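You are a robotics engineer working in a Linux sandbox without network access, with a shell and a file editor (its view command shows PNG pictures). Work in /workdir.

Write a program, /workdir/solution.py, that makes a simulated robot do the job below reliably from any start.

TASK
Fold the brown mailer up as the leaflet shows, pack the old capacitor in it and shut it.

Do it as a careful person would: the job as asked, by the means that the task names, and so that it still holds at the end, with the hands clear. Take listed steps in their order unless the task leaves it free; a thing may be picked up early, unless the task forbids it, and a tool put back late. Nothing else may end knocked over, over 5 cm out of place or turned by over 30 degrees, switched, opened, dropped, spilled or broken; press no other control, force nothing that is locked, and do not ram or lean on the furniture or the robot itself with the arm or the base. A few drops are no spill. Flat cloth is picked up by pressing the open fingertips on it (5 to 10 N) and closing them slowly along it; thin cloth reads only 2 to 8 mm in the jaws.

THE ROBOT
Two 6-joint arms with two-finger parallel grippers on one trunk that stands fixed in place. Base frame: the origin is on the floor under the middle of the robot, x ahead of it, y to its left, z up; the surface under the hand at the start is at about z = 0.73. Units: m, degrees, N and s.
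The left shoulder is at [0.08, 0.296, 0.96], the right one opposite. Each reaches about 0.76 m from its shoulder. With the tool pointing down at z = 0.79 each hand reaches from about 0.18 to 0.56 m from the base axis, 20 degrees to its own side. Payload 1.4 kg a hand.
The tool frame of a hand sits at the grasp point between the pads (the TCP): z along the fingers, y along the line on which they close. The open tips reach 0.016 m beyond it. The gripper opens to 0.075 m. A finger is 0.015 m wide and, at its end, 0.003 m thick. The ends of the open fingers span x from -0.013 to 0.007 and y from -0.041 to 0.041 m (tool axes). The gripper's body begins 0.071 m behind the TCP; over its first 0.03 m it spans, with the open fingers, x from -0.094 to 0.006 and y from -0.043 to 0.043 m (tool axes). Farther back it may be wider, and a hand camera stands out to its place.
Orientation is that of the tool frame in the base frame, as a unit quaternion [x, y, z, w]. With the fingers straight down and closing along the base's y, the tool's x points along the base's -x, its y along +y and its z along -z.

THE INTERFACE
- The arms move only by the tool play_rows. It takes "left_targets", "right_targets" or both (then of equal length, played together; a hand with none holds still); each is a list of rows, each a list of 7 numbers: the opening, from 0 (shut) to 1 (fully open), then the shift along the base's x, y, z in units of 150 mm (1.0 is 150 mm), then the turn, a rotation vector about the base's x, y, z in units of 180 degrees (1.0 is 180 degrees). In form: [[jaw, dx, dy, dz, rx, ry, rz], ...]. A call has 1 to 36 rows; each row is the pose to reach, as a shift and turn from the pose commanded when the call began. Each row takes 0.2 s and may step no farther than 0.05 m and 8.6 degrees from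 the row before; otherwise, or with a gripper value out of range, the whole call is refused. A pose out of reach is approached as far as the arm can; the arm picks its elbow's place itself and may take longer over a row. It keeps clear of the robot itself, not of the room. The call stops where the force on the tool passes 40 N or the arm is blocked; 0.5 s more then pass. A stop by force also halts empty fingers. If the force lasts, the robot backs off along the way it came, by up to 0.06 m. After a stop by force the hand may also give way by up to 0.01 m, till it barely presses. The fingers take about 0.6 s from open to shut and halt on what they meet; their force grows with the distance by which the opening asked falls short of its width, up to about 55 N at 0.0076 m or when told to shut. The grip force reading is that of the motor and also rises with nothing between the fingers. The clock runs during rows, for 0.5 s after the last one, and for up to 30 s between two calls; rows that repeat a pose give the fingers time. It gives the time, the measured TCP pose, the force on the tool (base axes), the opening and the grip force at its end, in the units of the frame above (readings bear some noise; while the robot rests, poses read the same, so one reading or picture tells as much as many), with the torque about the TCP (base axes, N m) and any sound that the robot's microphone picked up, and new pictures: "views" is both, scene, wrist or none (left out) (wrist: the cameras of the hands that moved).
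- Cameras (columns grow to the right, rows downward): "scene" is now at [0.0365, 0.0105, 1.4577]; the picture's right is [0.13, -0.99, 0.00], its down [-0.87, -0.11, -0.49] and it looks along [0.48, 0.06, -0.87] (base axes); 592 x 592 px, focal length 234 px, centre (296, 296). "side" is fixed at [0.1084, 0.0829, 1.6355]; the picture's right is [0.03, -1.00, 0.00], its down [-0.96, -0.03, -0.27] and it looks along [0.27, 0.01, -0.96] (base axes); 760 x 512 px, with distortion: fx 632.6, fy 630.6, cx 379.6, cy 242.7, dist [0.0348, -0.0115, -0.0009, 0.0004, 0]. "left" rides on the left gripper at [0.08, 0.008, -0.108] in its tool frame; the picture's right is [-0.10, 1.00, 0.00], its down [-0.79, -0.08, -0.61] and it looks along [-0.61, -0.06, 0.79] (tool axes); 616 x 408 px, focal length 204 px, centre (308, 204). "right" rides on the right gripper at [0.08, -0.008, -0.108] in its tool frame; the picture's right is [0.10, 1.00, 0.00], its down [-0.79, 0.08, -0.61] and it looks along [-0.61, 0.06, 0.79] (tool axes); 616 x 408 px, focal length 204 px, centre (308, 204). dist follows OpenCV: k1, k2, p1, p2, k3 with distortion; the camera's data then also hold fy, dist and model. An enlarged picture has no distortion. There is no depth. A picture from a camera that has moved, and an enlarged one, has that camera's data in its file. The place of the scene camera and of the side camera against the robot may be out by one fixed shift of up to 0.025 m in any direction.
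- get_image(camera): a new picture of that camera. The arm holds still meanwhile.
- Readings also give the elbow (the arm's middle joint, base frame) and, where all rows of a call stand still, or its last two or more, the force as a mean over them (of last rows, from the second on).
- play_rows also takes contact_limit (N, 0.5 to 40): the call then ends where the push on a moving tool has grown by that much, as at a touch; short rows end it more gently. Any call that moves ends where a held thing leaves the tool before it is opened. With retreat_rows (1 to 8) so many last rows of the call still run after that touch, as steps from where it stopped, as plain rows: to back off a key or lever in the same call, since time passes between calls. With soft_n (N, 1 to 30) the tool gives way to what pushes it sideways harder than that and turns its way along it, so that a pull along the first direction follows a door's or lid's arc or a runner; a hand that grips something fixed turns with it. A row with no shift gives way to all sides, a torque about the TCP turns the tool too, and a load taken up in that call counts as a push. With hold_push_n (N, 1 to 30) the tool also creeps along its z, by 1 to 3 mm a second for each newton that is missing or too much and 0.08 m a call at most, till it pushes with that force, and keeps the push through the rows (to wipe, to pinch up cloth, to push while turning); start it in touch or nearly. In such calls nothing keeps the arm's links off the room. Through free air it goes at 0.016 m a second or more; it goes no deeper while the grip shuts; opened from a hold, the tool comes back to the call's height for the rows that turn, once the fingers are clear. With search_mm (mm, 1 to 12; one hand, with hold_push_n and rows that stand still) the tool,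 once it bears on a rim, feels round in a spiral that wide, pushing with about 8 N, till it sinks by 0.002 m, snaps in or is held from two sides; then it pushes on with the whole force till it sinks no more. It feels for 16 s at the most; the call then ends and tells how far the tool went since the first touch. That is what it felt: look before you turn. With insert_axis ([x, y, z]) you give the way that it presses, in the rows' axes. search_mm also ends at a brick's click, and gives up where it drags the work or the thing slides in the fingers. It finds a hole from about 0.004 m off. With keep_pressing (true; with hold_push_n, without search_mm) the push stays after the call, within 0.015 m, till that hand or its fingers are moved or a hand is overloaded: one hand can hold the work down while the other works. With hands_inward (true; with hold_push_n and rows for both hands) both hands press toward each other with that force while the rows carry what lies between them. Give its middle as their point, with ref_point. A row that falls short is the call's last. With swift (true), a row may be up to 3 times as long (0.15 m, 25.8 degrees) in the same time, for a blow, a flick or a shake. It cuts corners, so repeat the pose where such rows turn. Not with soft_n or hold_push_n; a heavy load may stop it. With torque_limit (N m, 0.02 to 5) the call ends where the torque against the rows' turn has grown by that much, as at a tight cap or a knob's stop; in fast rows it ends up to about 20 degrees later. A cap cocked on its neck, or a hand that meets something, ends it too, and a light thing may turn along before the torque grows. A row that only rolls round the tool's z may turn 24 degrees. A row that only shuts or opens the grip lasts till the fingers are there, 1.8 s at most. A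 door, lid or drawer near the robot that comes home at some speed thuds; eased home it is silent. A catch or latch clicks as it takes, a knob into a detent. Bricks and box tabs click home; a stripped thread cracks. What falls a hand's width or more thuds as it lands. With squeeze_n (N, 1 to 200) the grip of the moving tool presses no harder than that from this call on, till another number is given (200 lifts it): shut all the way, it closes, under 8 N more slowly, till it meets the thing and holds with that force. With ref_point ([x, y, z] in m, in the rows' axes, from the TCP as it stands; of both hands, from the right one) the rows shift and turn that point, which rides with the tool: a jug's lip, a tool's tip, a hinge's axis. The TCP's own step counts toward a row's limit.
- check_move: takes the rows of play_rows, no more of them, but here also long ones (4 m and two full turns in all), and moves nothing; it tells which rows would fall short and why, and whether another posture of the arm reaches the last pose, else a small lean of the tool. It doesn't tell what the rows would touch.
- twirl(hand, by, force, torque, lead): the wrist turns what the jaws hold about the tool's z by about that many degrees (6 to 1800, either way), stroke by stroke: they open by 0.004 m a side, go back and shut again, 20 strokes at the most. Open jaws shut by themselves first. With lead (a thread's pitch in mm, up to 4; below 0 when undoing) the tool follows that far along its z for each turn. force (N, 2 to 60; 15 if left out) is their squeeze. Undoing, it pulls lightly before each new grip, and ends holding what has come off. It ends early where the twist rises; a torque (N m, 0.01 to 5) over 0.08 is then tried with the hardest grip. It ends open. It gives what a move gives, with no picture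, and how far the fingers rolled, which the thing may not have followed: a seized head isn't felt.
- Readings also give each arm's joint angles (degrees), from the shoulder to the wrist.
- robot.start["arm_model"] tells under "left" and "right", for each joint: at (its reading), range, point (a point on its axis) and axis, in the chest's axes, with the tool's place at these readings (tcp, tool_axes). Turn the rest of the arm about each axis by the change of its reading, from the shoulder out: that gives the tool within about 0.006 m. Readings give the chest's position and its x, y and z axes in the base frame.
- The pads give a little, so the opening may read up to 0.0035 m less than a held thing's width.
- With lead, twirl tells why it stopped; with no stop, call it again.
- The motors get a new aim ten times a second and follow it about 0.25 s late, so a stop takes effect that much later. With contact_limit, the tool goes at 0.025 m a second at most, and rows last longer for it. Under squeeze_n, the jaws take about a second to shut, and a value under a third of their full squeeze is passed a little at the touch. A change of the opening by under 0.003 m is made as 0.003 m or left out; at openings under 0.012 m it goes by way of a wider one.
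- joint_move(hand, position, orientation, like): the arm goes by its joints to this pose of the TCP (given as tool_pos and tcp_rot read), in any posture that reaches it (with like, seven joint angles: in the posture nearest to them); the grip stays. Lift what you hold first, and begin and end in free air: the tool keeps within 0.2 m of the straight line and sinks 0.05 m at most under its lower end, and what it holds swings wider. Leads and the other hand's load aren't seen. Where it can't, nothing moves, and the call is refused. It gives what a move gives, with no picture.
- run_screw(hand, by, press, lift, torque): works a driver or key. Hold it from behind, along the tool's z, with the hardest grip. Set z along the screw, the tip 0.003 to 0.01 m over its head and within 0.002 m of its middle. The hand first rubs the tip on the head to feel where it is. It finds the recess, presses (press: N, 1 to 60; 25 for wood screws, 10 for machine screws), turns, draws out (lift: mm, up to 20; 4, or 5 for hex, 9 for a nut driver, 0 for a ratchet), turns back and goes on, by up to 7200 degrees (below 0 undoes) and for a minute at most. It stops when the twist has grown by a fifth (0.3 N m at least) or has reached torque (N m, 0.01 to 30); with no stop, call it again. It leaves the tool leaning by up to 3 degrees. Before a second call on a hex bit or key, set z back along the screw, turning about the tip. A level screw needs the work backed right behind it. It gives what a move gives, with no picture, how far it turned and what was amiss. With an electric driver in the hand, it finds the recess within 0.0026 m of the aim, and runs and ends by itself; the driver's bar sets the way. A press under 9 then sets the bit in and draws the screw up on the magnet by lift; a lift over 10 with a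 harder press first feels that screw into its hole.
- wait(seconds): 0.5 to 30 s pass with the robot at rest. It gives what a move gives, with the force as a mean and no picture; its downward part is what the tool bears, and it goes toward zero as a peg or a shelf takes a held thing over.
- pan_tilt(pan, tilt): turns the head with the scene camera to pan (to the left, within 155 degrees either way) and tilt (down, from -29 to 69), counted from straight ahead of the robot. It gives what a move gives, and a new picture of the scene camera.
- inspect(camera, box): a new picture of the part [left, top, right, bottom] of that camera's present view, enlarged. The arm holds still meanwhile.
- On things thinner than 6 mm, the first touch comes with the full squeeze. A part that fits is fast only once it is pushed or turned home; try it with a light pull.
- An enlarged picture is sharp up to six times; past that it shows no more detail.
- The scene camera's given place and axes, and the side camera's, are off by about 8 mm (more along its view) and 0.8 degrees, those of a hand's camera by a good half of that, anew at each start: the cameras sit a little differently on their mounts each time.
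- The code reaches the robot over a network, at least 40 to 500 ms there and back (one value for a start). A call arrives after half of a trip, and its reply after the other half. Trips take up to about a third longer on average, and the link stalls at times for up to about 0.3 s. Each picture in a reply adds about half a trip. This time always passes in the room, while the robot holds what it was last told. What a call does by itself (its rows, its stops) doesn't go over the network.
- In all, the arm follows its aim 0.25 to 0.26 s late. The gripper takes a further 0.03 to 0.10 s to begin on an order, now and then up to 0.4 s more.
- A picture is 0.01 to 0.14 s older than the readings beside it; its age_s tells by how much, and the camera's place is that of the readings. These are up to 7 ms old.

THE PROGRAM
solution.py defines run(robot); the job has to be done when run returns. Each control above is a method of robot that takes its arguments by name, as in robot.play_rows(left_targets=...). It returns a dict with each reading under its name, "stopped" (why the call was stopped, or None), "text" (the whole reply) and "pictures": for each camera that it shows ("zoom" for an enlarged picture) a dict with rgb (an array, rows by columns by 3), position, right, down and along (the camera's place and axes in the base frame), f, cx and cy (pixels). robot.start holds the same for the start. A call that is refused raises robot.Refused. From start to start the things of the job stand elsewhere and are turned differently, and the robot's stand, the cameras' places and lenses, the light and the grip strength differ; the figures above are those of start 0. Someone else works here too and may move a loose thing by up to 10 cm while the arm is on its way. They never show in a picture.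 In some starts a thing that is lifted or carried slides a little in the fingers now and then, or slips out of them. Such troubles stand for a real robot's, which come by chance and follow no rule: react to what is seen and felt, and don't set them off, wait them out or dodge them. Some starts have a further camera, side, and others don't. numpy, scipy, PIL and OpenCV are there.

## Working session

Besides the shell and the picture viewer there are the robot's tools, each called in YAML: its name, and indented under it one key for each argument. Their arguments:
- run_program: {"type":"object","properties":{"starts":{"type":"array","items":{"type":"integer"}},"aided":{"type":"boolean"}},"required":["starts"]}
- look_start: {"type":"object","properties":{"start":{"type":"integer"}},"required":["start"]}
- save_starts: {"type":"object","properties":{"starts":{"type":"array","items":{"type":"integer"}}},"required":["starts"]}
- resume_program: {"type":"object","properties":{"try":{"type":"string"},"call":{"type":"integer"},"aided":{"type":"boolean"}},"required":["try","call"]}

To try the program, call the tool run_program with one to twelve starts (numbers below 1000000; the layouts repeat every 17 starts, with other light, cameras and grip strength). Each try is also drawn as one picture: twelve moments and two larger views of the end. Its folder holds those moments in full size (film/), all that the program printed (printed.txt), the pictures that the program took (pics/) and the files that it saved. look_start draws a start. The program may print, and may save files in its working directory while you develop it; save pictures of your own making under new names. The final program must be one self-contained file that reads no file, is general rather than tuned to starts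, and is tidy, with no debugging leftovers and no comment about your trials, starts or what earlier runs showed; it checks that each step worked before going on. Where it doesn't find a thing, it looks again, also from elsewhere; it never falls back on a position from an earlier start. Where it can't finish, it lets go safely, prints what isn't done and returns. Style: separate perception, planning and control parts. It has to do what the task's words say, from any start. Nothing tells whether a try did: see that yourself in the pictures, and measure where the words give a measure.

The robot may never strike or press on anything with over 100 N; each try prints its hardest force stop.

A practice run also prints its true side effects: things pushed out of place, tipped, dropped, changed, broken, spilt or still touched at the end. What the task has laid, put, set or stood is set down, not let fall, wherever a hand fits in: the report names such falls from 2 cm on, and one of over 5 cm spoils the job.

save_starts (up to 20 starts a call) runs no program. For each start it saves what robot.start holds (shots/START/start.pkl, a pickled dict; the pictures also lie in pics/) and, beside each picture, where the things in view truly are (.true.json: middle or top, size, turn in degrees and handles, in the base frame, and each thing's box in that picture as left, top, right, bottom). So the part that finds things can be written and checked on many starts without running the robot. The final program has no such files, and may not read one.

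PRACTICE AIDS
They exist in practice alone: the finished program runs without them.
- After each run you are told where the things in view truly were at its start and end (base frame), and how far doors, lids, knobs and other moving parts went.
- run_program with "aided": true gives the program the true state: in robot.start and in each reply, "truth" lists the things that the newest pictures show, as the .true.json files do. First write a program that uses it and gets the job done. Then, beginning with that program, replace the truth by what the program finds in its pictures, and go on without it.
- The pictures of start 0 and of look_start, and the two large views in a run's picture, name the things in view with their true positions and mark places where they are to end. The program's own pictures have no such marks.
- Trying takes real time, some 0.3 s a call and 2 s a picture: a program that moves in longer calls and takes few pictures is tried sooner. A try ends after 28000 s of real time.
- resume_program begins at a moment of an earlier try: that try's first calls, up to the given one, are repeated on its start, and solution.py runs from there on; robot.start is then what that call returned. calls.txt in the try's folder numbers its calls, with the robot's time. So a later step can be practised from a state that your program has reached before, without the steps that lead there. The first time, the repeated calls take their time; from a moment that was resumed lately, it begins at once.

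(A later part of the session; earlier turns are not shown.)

```bash
cd /workdir; cat dev/plan.py dev/crease.py dev/slide.py dev/push.py dev/can.py
```

```text
def loaded(reach, keys, frame):
    """joint margin and arm balls for keys, with the command's lead under the key's force"""
    p, R = poses(keys, frame); q, m, C = reach.solve(p, R)
    F = np.array([ZERO if k.F is None else k.F for k in keys]) @ frame.R.T
    if F.any():
        J = reach.jacobian(q, p, R, frame.out(np.array([k.p for k in keys]))); lead = (J * F[:, None]).sum(2) / 1000 * (1 / Arm.KP + Arm.FLEX)
        qc = q + np.degrees(lead); m = np.minimum(m, np.minimum(qc - reach.lim[:, 0], reach.lim[:, 1] - qc).min(1) + 1)
        m = np.min([m, (215 - np.linalg.norm((J * lead[..., None]).sum(1), axis=1)) / 4, (25 - np.degrees(abs(lead)).max(1)) * 2,
                    (q[:, 2] - np.degrees(reach.bend) - 25 - np.linalg.norm(F, axis=1)) / 2], 0)
    return q, m, C
CAN = np.array([(x, y, z) for x in np.linspace(-56, 56, 9) for y, z in ((-26, 8), (-24, 28), (0, 32), (24, 28), (26, 8))])
def clutter(B):
    """points on the capacitor, while it lies about"""
    return B.can.out(CAN) if B.can else np.zeros((0, 3))
def rate(B, h, keys, frame, cloud=None, tip=-100, things=None):
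    """least margin along the keys (degrees, or mm scaled alike)"""
    q, m, C = loaded(B.A[h].reach, keys, frame); table, body = room_gap(B.room, C); least = min(m.min(), table.min(), (body.min() - 30) / 2)
    if least < -5: return least
    p, R = poses(keys, frame); w = np.array([k.w for k in keys])[:, None]
    if things is not None and len(things): least = min(least, hand_gap((things - p[:, None]) @ R, w).min() - 6)
    if cloud is None: return least
    cloud = frame.out(cloud); arm = np.linalg.norm(C[:, -6:, None] - cloud[::4], axis=-1).min(2) - RADII[-6:]
    return min(least, hand_gap((cloud - p[:, None]) @ R, w, tip).min() * 1.5, arm.min() / 2)
def free_key(p, R, w): return Key(p, R, w, ZERO, (0, 0, 0), ZERO)
SIDES = {'left': 1, 'right': -1}
ASIDE = {'left': free_key(vec(260, 470, 1000), Ry(-10) @ Rx(8) @ DOWN, 14.), 'right': free_key(vec(275, -330, 1020), Ry(-14) @ DOWN @ Rz(15), 14.)}
def joint_line(K, way, step):
    """joint positions along a list of corners, at most about `step` degrees apart"""
    Q = [way[0]]
    for a, b in zip(way, way[1:]):
        (p0, R0), (p1, R1) = K.fk(a), K.fk(b)
        n = int(max(np.degrees(abs(b - a)).max(), norm(p1 - p0) / 6, np.degrees(norm(logm(R1 @ R0.T)))) / step) + 1
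        Q += [a + (b - a) * t for t in np.arange(1, n + 1) / n]
    return np.array(Q)
def arm_balls(a):
    p, R = a.K.fk(a.goal); return a.reach.solve(p[None], R[None])[2]
def clearances(B, h, Q, w, cloud):
    p, R = B.A[h].K.fk_many(Q); _, m, C = B.A[h].reach.solve(p, R); table, body = room_gap(B.room, C)
    return np.min([table, body - 22, 2 * m + 20, p[:, 2] - 16 - w / 2 * abs(R[:, 2, 1]) - TABLE, arms_gap(C, arm_balls(B.A[HANDS[h == 'left']])) - 12,
            hand_gap((cloud - p[:, None]) @ R, w).min(1), (np.linalg.norm(C[:, -6:, None] - cloud[::5], axis=-1).min(2) - RADII[-6:]).min(1)], 0)
def route(B, h, key):
    """rows that take a hand through free air to a key given in the base frame"""
    a = B.A[h]; cloud = np.vstack([B.f.out(box_cloud(B.angles))[::2], clutter(B)]); w = max(a.key.w, key.w)
    def joints(p, R, least=3):
        q, m, _ = a.reach.solve(p[None], R[None]); return [np.radians(q[0])] if m[0] > least else None
    def detours(p, R): return [[]] + [q for d in (60, 130) for v in (UP, -R[:, 2], a.inward(p)) if (q := joints(p + d * v, R))]
    end = joints(key.tcp(), key.R, -6); need(end, f'the {h} hand cannot reach {key.p.round()}'); end = [a.K.ik(key.tcp(), key.R, end[0], clip=False)[0]]
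    ways = [[a.goal] + u + m + v + end for u in detours(*a.K.fk(a.goal)) for v in detours(key.tcp(), key.R) for m in ([], joints(vec(330, 260 * SIDES[h], 970), Ry(-10) @ DOWN) or [])]
    ways.sort(key=lambda way: abs(np.diff(way, axis=0)).max(1).sum() + .05 * len(way)); best = None
    for way in ways:
        Q = joint_line(a.K, way, 4); g = clearances(B, h, Q, w, cloud); n = np.arange(len(Q))
        lack = (np.minimum(25, np.minimum(g[0] + 3 * n, g[-1] + 3 * n[::-1])) - g).max()
        if best is None or lack < best[0] - 1: best = lack, way
        if lack < 2: break
    if best[0] > 10: debug('  tight route', h, round(best[0]))
    p, R = a.K.fk_many(joint_line(a.K, best[1], 7)[1:])
    return [Key(free_key(u, V, key.w).point(key.at), V, key.w, ZERO, key.at, ZERO) for u, V in zip(p, R)]
def move(B, h, key):
    """take a hand through free air to a key given in the base frame"""
    a = B.A[h]
    if a.adrift: B.jm(h, a.key.tcp(), a.key.R)
    if norm(a.key.tcp() - key.tcp()) + 100 * norm(a.key.R - key.R) + abs(a.key.w - key.w) > 1: B.send({h: a.commands(route(B, h, key))})
def travel(B, h, key): move(B, h, B.f.key(key))
def behind_hand(eye, P, w):
    """whether the hand hides points (tool frame) from its camera at eye"""
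    d = P - eye; t = (6 - eye[0]) / np.minimum(d[..., 0], -1e-6); y, z = abs(eye[1] + t * d[..., 1]), eye[2] + t * d[..., 2]
    return (z < 21) & (y < w / 2 + 6 + .5 * (21 - z)) & (t < 1)
def vantages(B, h, low, high, sights):
    """hand poses between two corners (y counted to the hand's own side), with the share of the sights that its camera sees"""
    a = B.A[h]; rng = np.random.default_rng(0); n = 8000; p = rng.uniform(low, high, (n, 3)) * (1, SIDES[h], 1)
    R = (Rotation.from_rotvec(rng.uniform(-.9, .9, (n, 3)) * (1, 1, 0)) * Rotation.from_rotvec(rng.uniform(0, 2 * np.pi, (n, 1)) * UP)).as_matrix() @ DOWN
    q, m, C = a.reach.solve(p, R); table, body = room_gap(B.room, C); eyes = p + R @ a.eye - sights.mean(0)
    ok = (m > 10) & (table > 70) & (body > 45) & (eyes[:, 2] > .42 * np.linalg.norm(eyes, axis=1)); p, R, q, C = p[ok], R[ok], q[ok], C[ok]
    P = (sights - p[:, None]) @ R; d = (P - a.eye) @ a.eye_axes
    return p, R, q, C, ((abs(d[..., 0]) < 1.3 * d[..., 2]) & (abs(d[..., 1]) < .88 * d[..., 2]) & ~behind_hand(a.eye, P, 14)).mean(1)
def calibration_poses(B, h, count):
    """poses round the work area, as unlike as can be, from which the hand's camera sees the blank"""
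    p, R, q, C, seen = vantages(B, h, (260, -60, 860), (500, 300, 1000), B.f.out(box_cloud({})[::12]))
    seen[arms_gap(C, arm_balls(B.A[HANDS[h == 'left']])) < 60] = 0; good = np.flatnonzero(seen >= min(.85, np.sort(seen)[-80])); chosen = [good[np.argmax(seen[good])]]
    def apart(i, j): return np.linalg.norm((q[i][:, None] - q[j]) * (1, 1.5, 1, .7, .7, .4), axis=-1)
    while len(chosen) < count: chosen.append(good[apart(good, chosen).min(1).argmax()])
    def length(order): return abs(np.diff(q[list(order)], axis=0)).max(1).sum()
    return [free_key(p[i], R[i], 14.) for i in min(permutations(chosen), key=length)]
def lookout(B, h):
    """where a hand waits: beside the mailer, with its camera on it"""
    walls = B.angles['back'] > 45; made = B.lookouts.get(h)
    if made is None or norm(made[0] - B.f.t) > 50 or made[1] != walls:
        y = max(230, B.f.t[1] * SIDES[h] + 230); ring = np.array([(cosd(t), sind(t), 0) for t in range(0, 360, 15)])
        sights = B.f.t + np.vstack([ring * 60, ring * 170, ring * 120 + (50, 0, 190)] if walls else [ring * 120, ring * 190 + 50 * UP, ring * 250])
        p, R, q, C, seen = vantages(B, h, (260, y, 960), (400, y + 70, 1030), sights)
        i = np.argmax(seen - abs(q[:, 5]) / 3000 - abs((p + R @ B.A[h].eye)[:, 0] - 320) / 2000); B.lookouts[h] = B.f.t, walls, free_key(p[i], R[i], 14.)
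    return B.lookouts[h][2]
def home(B, *hands):
    for h in hands or HANDS: move(B, h, lookout(B, h))
def make_way(B, h, keys):
    """get the other hand out of the way of keys given in the base frame"""
    o = HANDS[h == 'left']; mine = B.A[h].reach.solve(*poses(keys, Frame()))[2]; waiting = B.A[o].reach.solve(*poses([lookout(B, o)], Frame()))[2]
    move(B, o, lookout(B, o) if arms_gap(mine, waiting).min() > 45 else ASIDE[o])
def jaw_for(theta, lean, d, L):
    """opening at which the outer finger holds the flap at theta"""
    a = theta - lean
    if a <= 90: return L * cosd(a) + 1.5 * sind(a) + d * cosd(lean) - 3 * sind(lean)
    return (d * sind(theta) - 1) / sind(a)
def sprung(theta): return max(0., .6 * (theta - 11))
class Flap:
    def __init__(s, creases, spots, head, L, press, squeeze): s.creases = creases; s.spots = [vec(*p, 0) for p in spots]; s.head = head; s.n = Rz(head) @ X; s.L = L; s.P = press; s.C = squeeze
    def angle(s, angles): return sum(angles[c] for c in s.creases)
FRONT = Flap(['front'], [(-45, -54), (45, -54)], 90, 51.2, 26, 19)
TUCK = Flap(['tuck'], [(-25, 209.8), (25, 209.8)], -90, 45.2, 25, 19)
INNER = {s: Flap([('top', s), ('inner', s)], [(s * 148, 0)], 90 + 90 * s, 53, 20, 12) for s in (1, -1)}
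STEEP = 37
class Straddle:
    """the open jaws over a flap: the inner finger pins the blank, the outer one stands beyond the flap's edge"""
    TOP = 40; askew = 0.
    def __init__(s, flap, h, e, beta, flip, th0, most=54):
        s.flap = flap; s.h = h; s.e = e; s.beta = beta; s.flip = flip; s.th0 = th0
        R = s.R(0); s.at = (0 if beta == 0 else 6 if R[2, 0] < 0 else -7, np.sign(R[:, 1] @ flap.n), 16)
        s.d = min(OPEN - flap.L * cosd(th0) - 4.5, most); s.p = e + s.d * flap.n + 3 * UP
        s.P = flap.P if th0 < STEEP else min(flap.P, 22); s.side = .4 if th0 < STEEP else .2
    def R(s, lean): return grip(s.flap.head, lean + s.askew, s.beta, s.flip)
    def carried(s, lean): return lean + np.degrees(np.arcsin(min(1, sind(s.th0) + s.d * sind(lean) / s.flap.L)))
    def key(s, lean, theta=None, bite=0, w=None, up=0, F=1):
        return Key(s.p + up * UP, s.R(lean), w or min(OPEN, jaw_for(theta, lean, s.d, s.flap.L)), F * s.P * (s.flap.n * s.side * (F >= 1) - UP), s.at, bite=bite)
    def pinch(s, w=0., up=0., F=4): return Key(s.e + (3 + up) * UP, s.R(0), w, -F * UP, (s.at[0], 0, 16), ZERO)
    def outline(s, hard=False): return [s.key(0, w=OPEN, up=80, F=0), s.key(-3, w=OPEN), s.key(s.TOP / 2, s.carried(s.TOP / 2)), s.key(s.TOP, s.carried(s.TOP), F=1.35 if hard else 1)]
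    def landing(s): return [s.key(0, w=OPEN, up=80, F=0), s.key(0, w=OPEN, F=.5)]
    def feet(s): return np.array([s.p, s.p - (OPEN + 3) * s.flap.n])
    def lean(s, B): return -np.degrees(np.arcsin(B.axes(s.h)[2, 1] * s.at[1]))
    def land(s, B, lean, F):
        travel(B, s.h, s.key(lean, w=OPEN, up=80, F=0))
        B.go(s.h, *[s.key(lean, w=OPEN, up=u, F=0) for u in (s.flap.L * sind(s.th0) + 20, 6, 2, -2)], s.key(lean, w=OPEN, F=.1), s.key(lean, w=OPEN, F=F), step=10)
    def stroke(s, B, goal=0):
        first = s.th0 < 15; f = s.flap; h = s.h
        s.land(B, -5 if first else 0, .99)
        if first: say(s, B, 'land'); s.askew = np.clip(s.lean(B) + 2.3, -2.5, 3)
        if s.th0 < STEEP:
            def held(l):
                k = s.key(l, s.carried(max(l, 0)), 14)
                if first: k.bite = k.w - f.L + 3
                return k
            C = f.C if first else f.C * .7; l0 = -3 if first else 0
            B.go(h, *[held(l0)] * 4, squeeze_n=C); say(s, B, 'shut')
            B.go(h, *[held(l) for l in (l0 / 3, 2, 6, 10)]); say(s, B, 10)
            B.go(h, *[held(l) for l in (14, 18, 22, 26)], squeeze_n=f.C * .65); say(s, B, 26)
            t = s.carried(s.TOP); B.go(h, *[held(l) for l in np.linspace(30, s.TOP, 4)], squeeze_n=max(6, f.C * .37)); say(s, B, f'top {t:.0f}')
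            back = [held(l) for l in np.linspace(s.TOP, s.TOP * .45, 6)]
        else:
            t = s.th0 + 50
            B.go(h, *[s.key(l, s.th0 + 50 * l / s.TOP) for l in np.linspace(0, s.TOP, 10)], squeeze_n=35); say(s, B, f'top {t:.0f} w {B.A[h].key.w:.1f}')
            t = max(t, min(goal, 145)); B.go(h, s.key(s.TOP, t), s.key(s.TOP, t), step=2); say(s, B, f'to {t} w {B.A[h].key.w:.1f}')
            if goal > 150:
                for u in (155, 165, 172): B.go(h, *[s.key(s.TOP, u, F=1.35)] * 2, step=2); say(s, B, f'to {u} w {B.A[h].key.w:.1f}')
                t = 161
            back = [s.key(s.TOP, 135), s.key(s.TOP * .6, w=OPEN)] if t > 140 else [s.key(s.TOP * .6, w=OPEN)]
        B.go(h, *back, s.key(s.TOP * .3, w=OPEN), s.key(0, w=OPEN, F=0), step=3, turn=4); B.go(h, s.key(0, w=OPEN, up=80, F=0))
        return sprung(t)
    def grab(s, B):
        s.land(B, 0, .5); B.go(s.h, s.pinch(F=10), s.pinch(), step=3, squeeze_n=25); say(s, B, 'grab')
def straddles(flap, th0, most=54):
    return [Straddle(flap, h, e, beta, flip, th0, most) for h in HANDS for e in flap.spots for beta in range(-40, 41, 10) for flip in (1, -1)]
def standing(angles, flap):
    """points of the raised panels other than the flap"""
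    up = [n for n, (R, t) in placements(angles).items() if R[2, 2] < .99 and n not in flap.creases and PANELS[n][0] not in flap.creases]
    return box_cloud(angles, up) if up else None
def footing(B, k, frame): return B.room.on_table(frame.out(k.feet())).min() - 5
def best_stroke(B, flap, frame, hard=False, things=None):
    cloud = standing(B.angles, flap)
    return max(((min(rate(B, k.h, k.outline(hard), frame, cloud, things=things), footing(B, k, frame), 12) - abs(k.beta) / 15, k) for k in straddles(flap, flap.angle(B.angles))), key=lambda o: o[0])
def curl(B, flap, goal=0):
    score, k = best_stroke(B, flap, B.f, goal > 150, clutter(B)); debug('stroke', flap.creases[0], f'{k.th0:.0f}->{goal}', k.h, k.e[:2], k.beta, k.flip, f'score {score:.0f}')
    need(score > -4, 'no hand reaches a flap'); make_way(B, k.h, [B.f.key(key) for key in k.outline()]); B.loose = set(flap.creases); B.busy = k.h; rest = k.stroke(B, goal)
    B.angles[flap.creases[-1]] = rest - sum(B.angles[c] for c in flap.creases[:-1])
HANDLES = (FRONT, INNER[1], INNER[-1])
def ways_between(a, b):
    """(cost, frames) for some ways to slide the mailer from frame a to b"""
    short = wrap(b.yaw - a.yaw); out = []
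    for turn, back, aside, early in product((short, short - np.copysign(360, short)), (0, 45, 90, 135), (0, -70, 70), (0, 1, -1)):
        if abs(turn) > 240: continue
        u = np.linspace(0, 1, 4 * int(max(abs(turn) / 28, norm(b.t - a.t) / 90) + 1) + 1); bulge = np.sin(np.pi * u)
        frames = [Frame(a.t + (b.t - a.t) * v + vec(-back, aside, 0) * w, a.yaw + turn * (v + early * w / np.pi)) for v, w in zip(u, bulge)]
        out.append((abs(turn) / 60 + back / 60 + abs(aside) / 60 + abs(early) / 2, frames))
    return sorted(out, key=lambda o: o[0])
def outline(angles):
    P = box_cloud(angles); return P[np.unique((P[:, :2] // 14).astype(int), axis=0, return_index=True)[1]]
def leeway(B, frames, P, things):
    """least gap between the mailer's points P and all that stands about, along frames that may begin in a tight place"""
    Q = np.array([f.out(P) for f in frames]); gap = np.minimum(B.room.gap(Q), Q[..., 0] - 60).min(1)
    if len(things): gap = np.minimum(gap, np.linalg.norm(Q[:, ::2, None, :2] - things[::2, :2], axis=-1).min((1, 2)))
    gap = np.minimum(gap, B.room.on_table(np.array([f.t for f in frames])) - 20)
    return (gap + np.maximum(0, 22 - gap[0]) * .7 ** np.arange(len(gap))).min()
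def grips(B, flap): return straddles(flap, max(STEEP, flap.angle(B.angles)), 37)
def grip_margins(B, K, frames):
    """margin of each grip in each frame"""
    out = np.zeros((len(K), len(frames)))
    for h in HANDS:
        mine = [i for i, k in enumerate(K) if k.h == h]; keys = [K[i].pinch() for i in mine]; p, R = [np.concatenate(v) for v in zip(*[poses(keys, f) for f in frames])]
        _, m, C = B.A[h].reach.solve(p, R); table, body = room_gap(B.room, C)
        out[mine] = np.min([m - 4, table, (body - 30) / 2, B.room.on_table(p) + 25], 0).reshape(len(frames), -1).T
    return out
def plan_slide(B, start, goal, things):
    """(score, handle, frames of the first leg, all frames) of the best way to bring the mailer to the goal in one or two legs"""
    P = outline(B.angles); ways = [(cost + 2 * max(0, 22 - leeway(B, frames, P, things)), frames) for cost, frames in ways_between(start, goal)]; best = (-99, None, None, None)
    K = {flap: grips(B, flap) for flap in HANDLES}; clouds = {flap: standing(B.angles, flap) for flap in HANDLES}; known = {}
    def taking(flap, frame):
        """what each grip on the flap is worth where it is taken, the flap being curled first if need be"""
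        tag = flap, tuple(frame.t.round()), round(frame.yaw)
        if tag not in known:
            worth = np.array([min(rate(B, k.h, k.landing(), frame, clouds[flap], things=things), footing(B, k, frame)) for k in K[flap]]); cost = 0
            if flap.angle(B.angles) < STEEP: worth = np.minimum(worth, best_stroke(B, flap, frame, things=things)[0]); cost = 1 if flap is FRONT or flap.angle(B.angles) > 28 else 3
            known[tag] = worth, cost
        return known[tag]
    def leg(M, frames, i, j):
        out = []
        for flap in HANDLES:
            held = M[flap][:, i:j + 1].min(1)
            if held.max() > -3: worth, cost = taking(flap, frames[i]); out.append((min(np.minimum(held, worth).max(), 8) - cost, flap))
        return max(out, key=lambda o: o[0], default=(-50, None))
    for cost, frames in sorted(ways, key=lambda o: o[0])[:8]:
        M = {flap: grip_margins(B, K[flap], frames) for flap in HANDLES}; n = len(frames) - 1
        for split in [n, *sorted(range(2, n - 1, 1 + n // 16), key=lambda i: abs(i - n / 2))]:
            if 8 - cost - 4 * (split < n) <= best[0]: continue
            score, flap = leg(M, frames, 0, split)
            if split < n and score - 4 - cost > best[0]: score = min(score, leg(M, frames, split, n)[0]) - 4
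            elif split < n: continue
            if score - cost > best[0]: best = score - cost, flap, frames[:split + 1], frames
    return best
def slide(B, flap, frames):
    """take the mailer by a curled flap and slide it along the frames"""
    K = grips(B, flap); cloud = standing(B.angles, flap); held = grip_margins(B, K, frames).min(1)
    def worth(i):
        k = K[i]; leaving = [k.pinch(60, up, 0) for up in (0, 80)]
        return min(held[i], rate(B, k.h, k.landing(), B.f, cloud, things=clutter(B)), footing(B, k, B.f), rate(B, k.h, leaving, frames[-1], cloud) + 3, 10) - abs(k.beta) / 15
    i = max(np.flatnonzero(held >= min(held.max(), -3)), key=worth); k = K[i]; h = k.h; debug('slide', flap.creases[0], h, k.e[:2], k.beta, k.flip, f'score {worth(i):.0f} to', frames[-1].t[:2].round(), round(frames[-1].yaw))
    keys = [f.key(k.pinch()) for f in frames]; make_way(B, h, keys); B.loose = set(flap.creases); k.grab(B)
    if 1 < B.A[h].opening < 9: B.send({h: B.A[h].commands(fill(B.A[h].key, keys, 20, 5))}); B.f = frames[-1]
    B.go(h, k.pinch(OPEN), k.pinch(OPEN, 0, 0), step=5); B.go(h, k.pinch(OPEN, 80, 0))
def stations(B):
    """where the side flaps are curled, the front and back walls raised, and all the rest done"""
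    room = B.room; y = max(0, room.right + 340); P = outline({})
    def settle(x, y, yaw, low):
        shifts = sorted(product(range(0, int(low - x) - 1, -15), (0, 25, -25, 50)), key=lambda d: norm(d)); frames = [Frame(vec(x + dx, y + dy, TABLE), yaw) for dx, dy in shifts]
        return max(frames, key=lambda f: min(28, room.gap(f.out(P)).min()))
    return settle(400, y, -90, max(310, room.near + 50)), settle(np.clip(room.near + 170, 390, 420), y + 50, -150, max(345, room.near + 80)), Frame(vec(420, 0, TABLE), -90)
def aim(cam, lx, ly):
    """hand pointing down, its camera toward azimuth cam, its top leaning by (lx, ly) degrees"""
    return expm(np.radians([-ly, lx, 0])) @ Rz(cam + 180) @ DOWN
def finger_points():
    """edges of the two shut fingers, from the middle of the tip"""
    u = np.arange(0, 60, 1.5); thick = 3 + np.maximum(0.13 * u, 3.5 + 0.43 * (u - 27))
    return np.vstack([np.c_[x + 0 * u, side * thick, -u] for x in (6, -7 - 0.8 * u) for side in (1, -1)])
FINGERS = finger_points()
OUTLINES = {n: np.array(v[3], 'f4') for n, v in PANELS.items()}
def inside(name, P):
    A = OUTLINES[name]; D = np.roll(A, -1, 0) - A; px, py = P[:, :1], P[:, 1:2]
    crossing = (A[:, 1] > py) != (A[:, 1] + D[:, 1] > py)
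    return (crossing & (px < A[:, 0] + (py - A[:, 1]) * D[:, 0] / np.where(D[:, 1] == 0, 1, D[:, 1]))).sum(1) % 2 == 1
def touch(angles, name, spot, R, force=0., gap=0., face=1):
    """key at which the shut fingers touch the outside (face -1: the inside) of a panel, their tip over a spot of the flat blank"""
    Q, t = placements(angles)[name]; P = FINGERS @ (Q.T @ R).T + vec(*spot, 0)
    depth = (face * P[inside(name, P), 2]).max(initial=0) + 1.5 + gap
    return Key(t + Q @ vec(*spot, -face * depth), R, 0., face * force * Q[:, 2], TIP, ZERO)
def blend(knots, t, s=1):
    """aim() between knots (t, cam, lx, ly); s = -1 mirrors it"""
    K = np.array(knots, float); cam, lx, ly = [np.interp(t, K[:, 0], K[:, i]) for i in (1, 2, 3)]
    return aim(90 + s * (cam - 90), s * lx, ly)
def lifted(key, by, along=None):
    """the key without force, drawn back along the fingers or another way"""
    return Key(key.p + by * (-key.R[:, 2] if along is None else along), key.R, key.w, ZERO, key.at, ZERO)
def press_key(spot, R, force):
    """shut fingers pressing on a level spot"""
    return Key(vec(*spot) - UP * (FINGERS @ R.T)[:, 2].min(), R, 0., -force * UP, TIP, ZERO)
def can_key(can, tilt, w, up=0., force=0.):
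    """the jaws across the capacitor; tilt is (lean, beta, flip)"""
    R = grip(90, *tilt); low = (finger_ends(w or 52) @ R.T)[:, 2].min()
    return can.key(Key(vec(0, 0, max(20, 4 - low) + up), R, w, force * UP, (0, 0, 0), ZERO))
def finger_ends(w): return np.array([(x, side * w / 2, 16) for x in (6, -7) for side in (1, -1)])
def can_tilts(leans=(0,)): return list(product(leans, range(-40, 41, 10), (1, -1)))
def awkwardness(tilt): return abs(tilt[0]) / 3 + abs(tilt[1]) / 15
def picking(B, tilt):
    raised = box_cloud(B.angles); raised = B.f.out(raised[raised[:, 2] > 6]); keys = [can_key(B.can, tilt, 70, up, force) for up, force in ((0, 0), (60, 3))]
    return min(rate(B, 'right', keys, Frame(), raised if len(raised) else None), 10) - awkwardness(tilt)
def pick_up(B, tilt):
    """grip the capacitor, having looked at it again from just above"""
    h = 'right'; a = B.A[h]; make_way(B, h, [can_key(B.can, tilt, OPEN, 60)]); move(B, h, can_key(B.can, tilt, OPEN, 60))
    seen = can_from_hand(B); need(seen and norm(seen.t - B.can.t) < 12, 'the capacitor is not where it was'); turn = wrap(2 * (seen.yaw - B.can.yaw)) / 2
    need(abs(turn) < 12, 'the capacitor has been turned'); B.can = can = Frame(seen.t, B.can.yaw + turn); w = OPEN if tilt[0] == 0 else 68
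    reach(B, h, can_key(can, tilt, w, 25)); B.settle(h); reach(B, h, can_key(can, tilt, w), step=10); reach(B, h, can_key(can, tilt, 0), squeeze_n=30); shut_jaws(B, h, 58)
    need(44 < a.opening < 58, 'the jaws missed the capacitor'); B.can = None; return can
def reach(B, h, *keys, step=25, **kw): return B.send({h: B.A[h].commands(fill(B.A[h].key, keys, step))}, **kw)
def still_held(B): need(B.A['right'].opening > 44, 'the capacitor slipped out of the jaws')
def parking(B, swept, hands):
    """(score, tilt, place) for moving the capacitor clear of the points swept by the mailer and of the right hand's keys; no tilt if it may stay"""
    tree = cKDTree(swept[:, :2]); p, R = poses(hands, Frame()); w = np.array([k.w for k in hands])[:, None]
    def room(can):
        P = can.out(CAN); gap = min(tree.query(P[:, :2])[0].min() - 18, B.room.gap(P).min() - 15, B.room.on_table(P).min() - 4, B.room.on_table(can.t) - 32)
        return gap if gap < -10 else min(gap, hand_gap((P - p[:, None]) @ R, w).min() - 12)
    def handy(can, tilts): return max((min(rate(B, 'right', [can_key(can, t, 70, up, 3) for up in (0, 60)], Frame()), 10) - awkwardness(t), t) for t in tilts)
    if room(B.can) > 0 and handy(B.can, can_tilts())[0] > 4: return 10, None, B.can
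    places = [Frame(vec(x, y, TABLE), yaw) for x in np.arange(max(230, B.room.near + 34), 620, 15) for y in np.arange(B.room.right + 34, -120, 15) for yaw in range(0, 180, 30)]
    places = sorted(((min(room(f), 20) / 2 - norm(f.t - B.can.t) / 60 - max(0, np.hypot(f.t[0] - 60, f.t[1] + 300) - 450) / 20, f) for f in places), key=lambda o: -o[0])[:25]
    picks = sorted(((picking(B, t), t) for t in can_tilts((0, -9, 9, -17, 17))), reverse=True)[:8]; best = (-99, None, None)
    for (worth, f), (pick, tilt), half in product(places, picks, (0, 180)):
        if worth + min(pick, 6) <= best[0]: continue
        place = Frame(f.t, f.yaw + half); score = worth + min(pick, handy(place, [(0,) + tilt[1:]])[0], 6) - abs(wrap(place.yaw - B.can.yaw)) / 100
        if score > best[0]: best = score, tilt, place
    return best
def ferry(B, keys):
    """take the held capacitor by the joints' shortest way to each key in turn"""
    a = B.A['right']; Q = [a.goal] + [np.radians(a.reach.solve(k.tcp()[None], k.R[None])[0][0]) for k in keys]; p, R = a.K.fk_many(joint_line(a.K, Q, 5)[1:])
    p[:, 2] = np.maximum(p[:, 2], min(k.tcp()[2] for k in keys + [a.key])); B.send({'right': a.commands([Key(u, V, 0., 3 * UP, (0, 0, 0), ZERO) for u, V in zip(p, R)] + keys[-1:])}); still_held(B)
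def park(B, tilt, place):
    h = 'right'; debug('park', tilt, place.t[:2], place.yaw); can = pick_up(B, tilt); level = (0,) + tilt[1:]; raised = box_cloud(B.angles)[:, 2].max(); up = 18 + min(raised, 50)
    reach(B, h, can_key(can, tilt, 0, up, 3)); ferry(B, [can_key(place, level, 0, up, 3)]); B.settle(h)
    reach(B, h, can_key(place, level, 0, 6, 3), *[can_key(place, level, 0, -2, -1)] * 2, step=10); reach(B, h, *[can_key(place, level, OPEN)] * 3, can_key(place, level, OPEN, 60)); B.can = place
def pack(B):
    h = 'right'; cloud = B.f.out(box_cloud(B.angles)); lean = Rx(11)
    def inside(turn, tilt, w, up, force=0):
        return B.f.key(Key(vec(0, 1, 28) + up * (lean @ UP), lean @ grip(turn + 90, 0, *tilt[1:]), w, force * UP, (0, 0, 0), ZERO))
    def worth(o):
        turn, tilt = o; keys = [inside(turn, tilt, 59, up) for up in (0, 70)]; placing = min(rate(B, h, keys, Frame()), rate(B, h, keys, Frame(), cloud) + 6)
        return min(picking(B, tilt), placing - awkwardness(tilt)) - abs(wrap(B.f.yaw + turn - B.can.yaw)) / 100
    turn, tilt = max(product((0, 180), can_tilts((0, -9, 9))), key=worth); debug('pack', turn, tilt, round(worth((turn, tilt)))); need(worth((turn, tilt)) > -6, 'the capacitor is out of reach')
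    can = pick_up(B, tilt); reach(B, h, can_key(can, tilt, 0, 75, 3)); near = inside(turn, tilt, 0, 70, 3); near.p = near.p + B.f.R @ vec(60, -25, 0)
    ferry(B, [near, inside(turn, tilt, 0, 65, 3)]); B.settle(h); show(B, 'over', h)
    reach(B, h, *[inside(turn, tilt, 0, up, force) for up, force in ((12, 3), (2, 2), (-1, -1))], step=10); show(B, 'down', h)
    reach(B, h, *[inside(turn, tilt, 59, 0)] * 3, inside(turn, tilt, 59, 75), step=15); B.can = Frame(B.f.out((0, 0, 3)), B.f.yaw); B.packed = True
```

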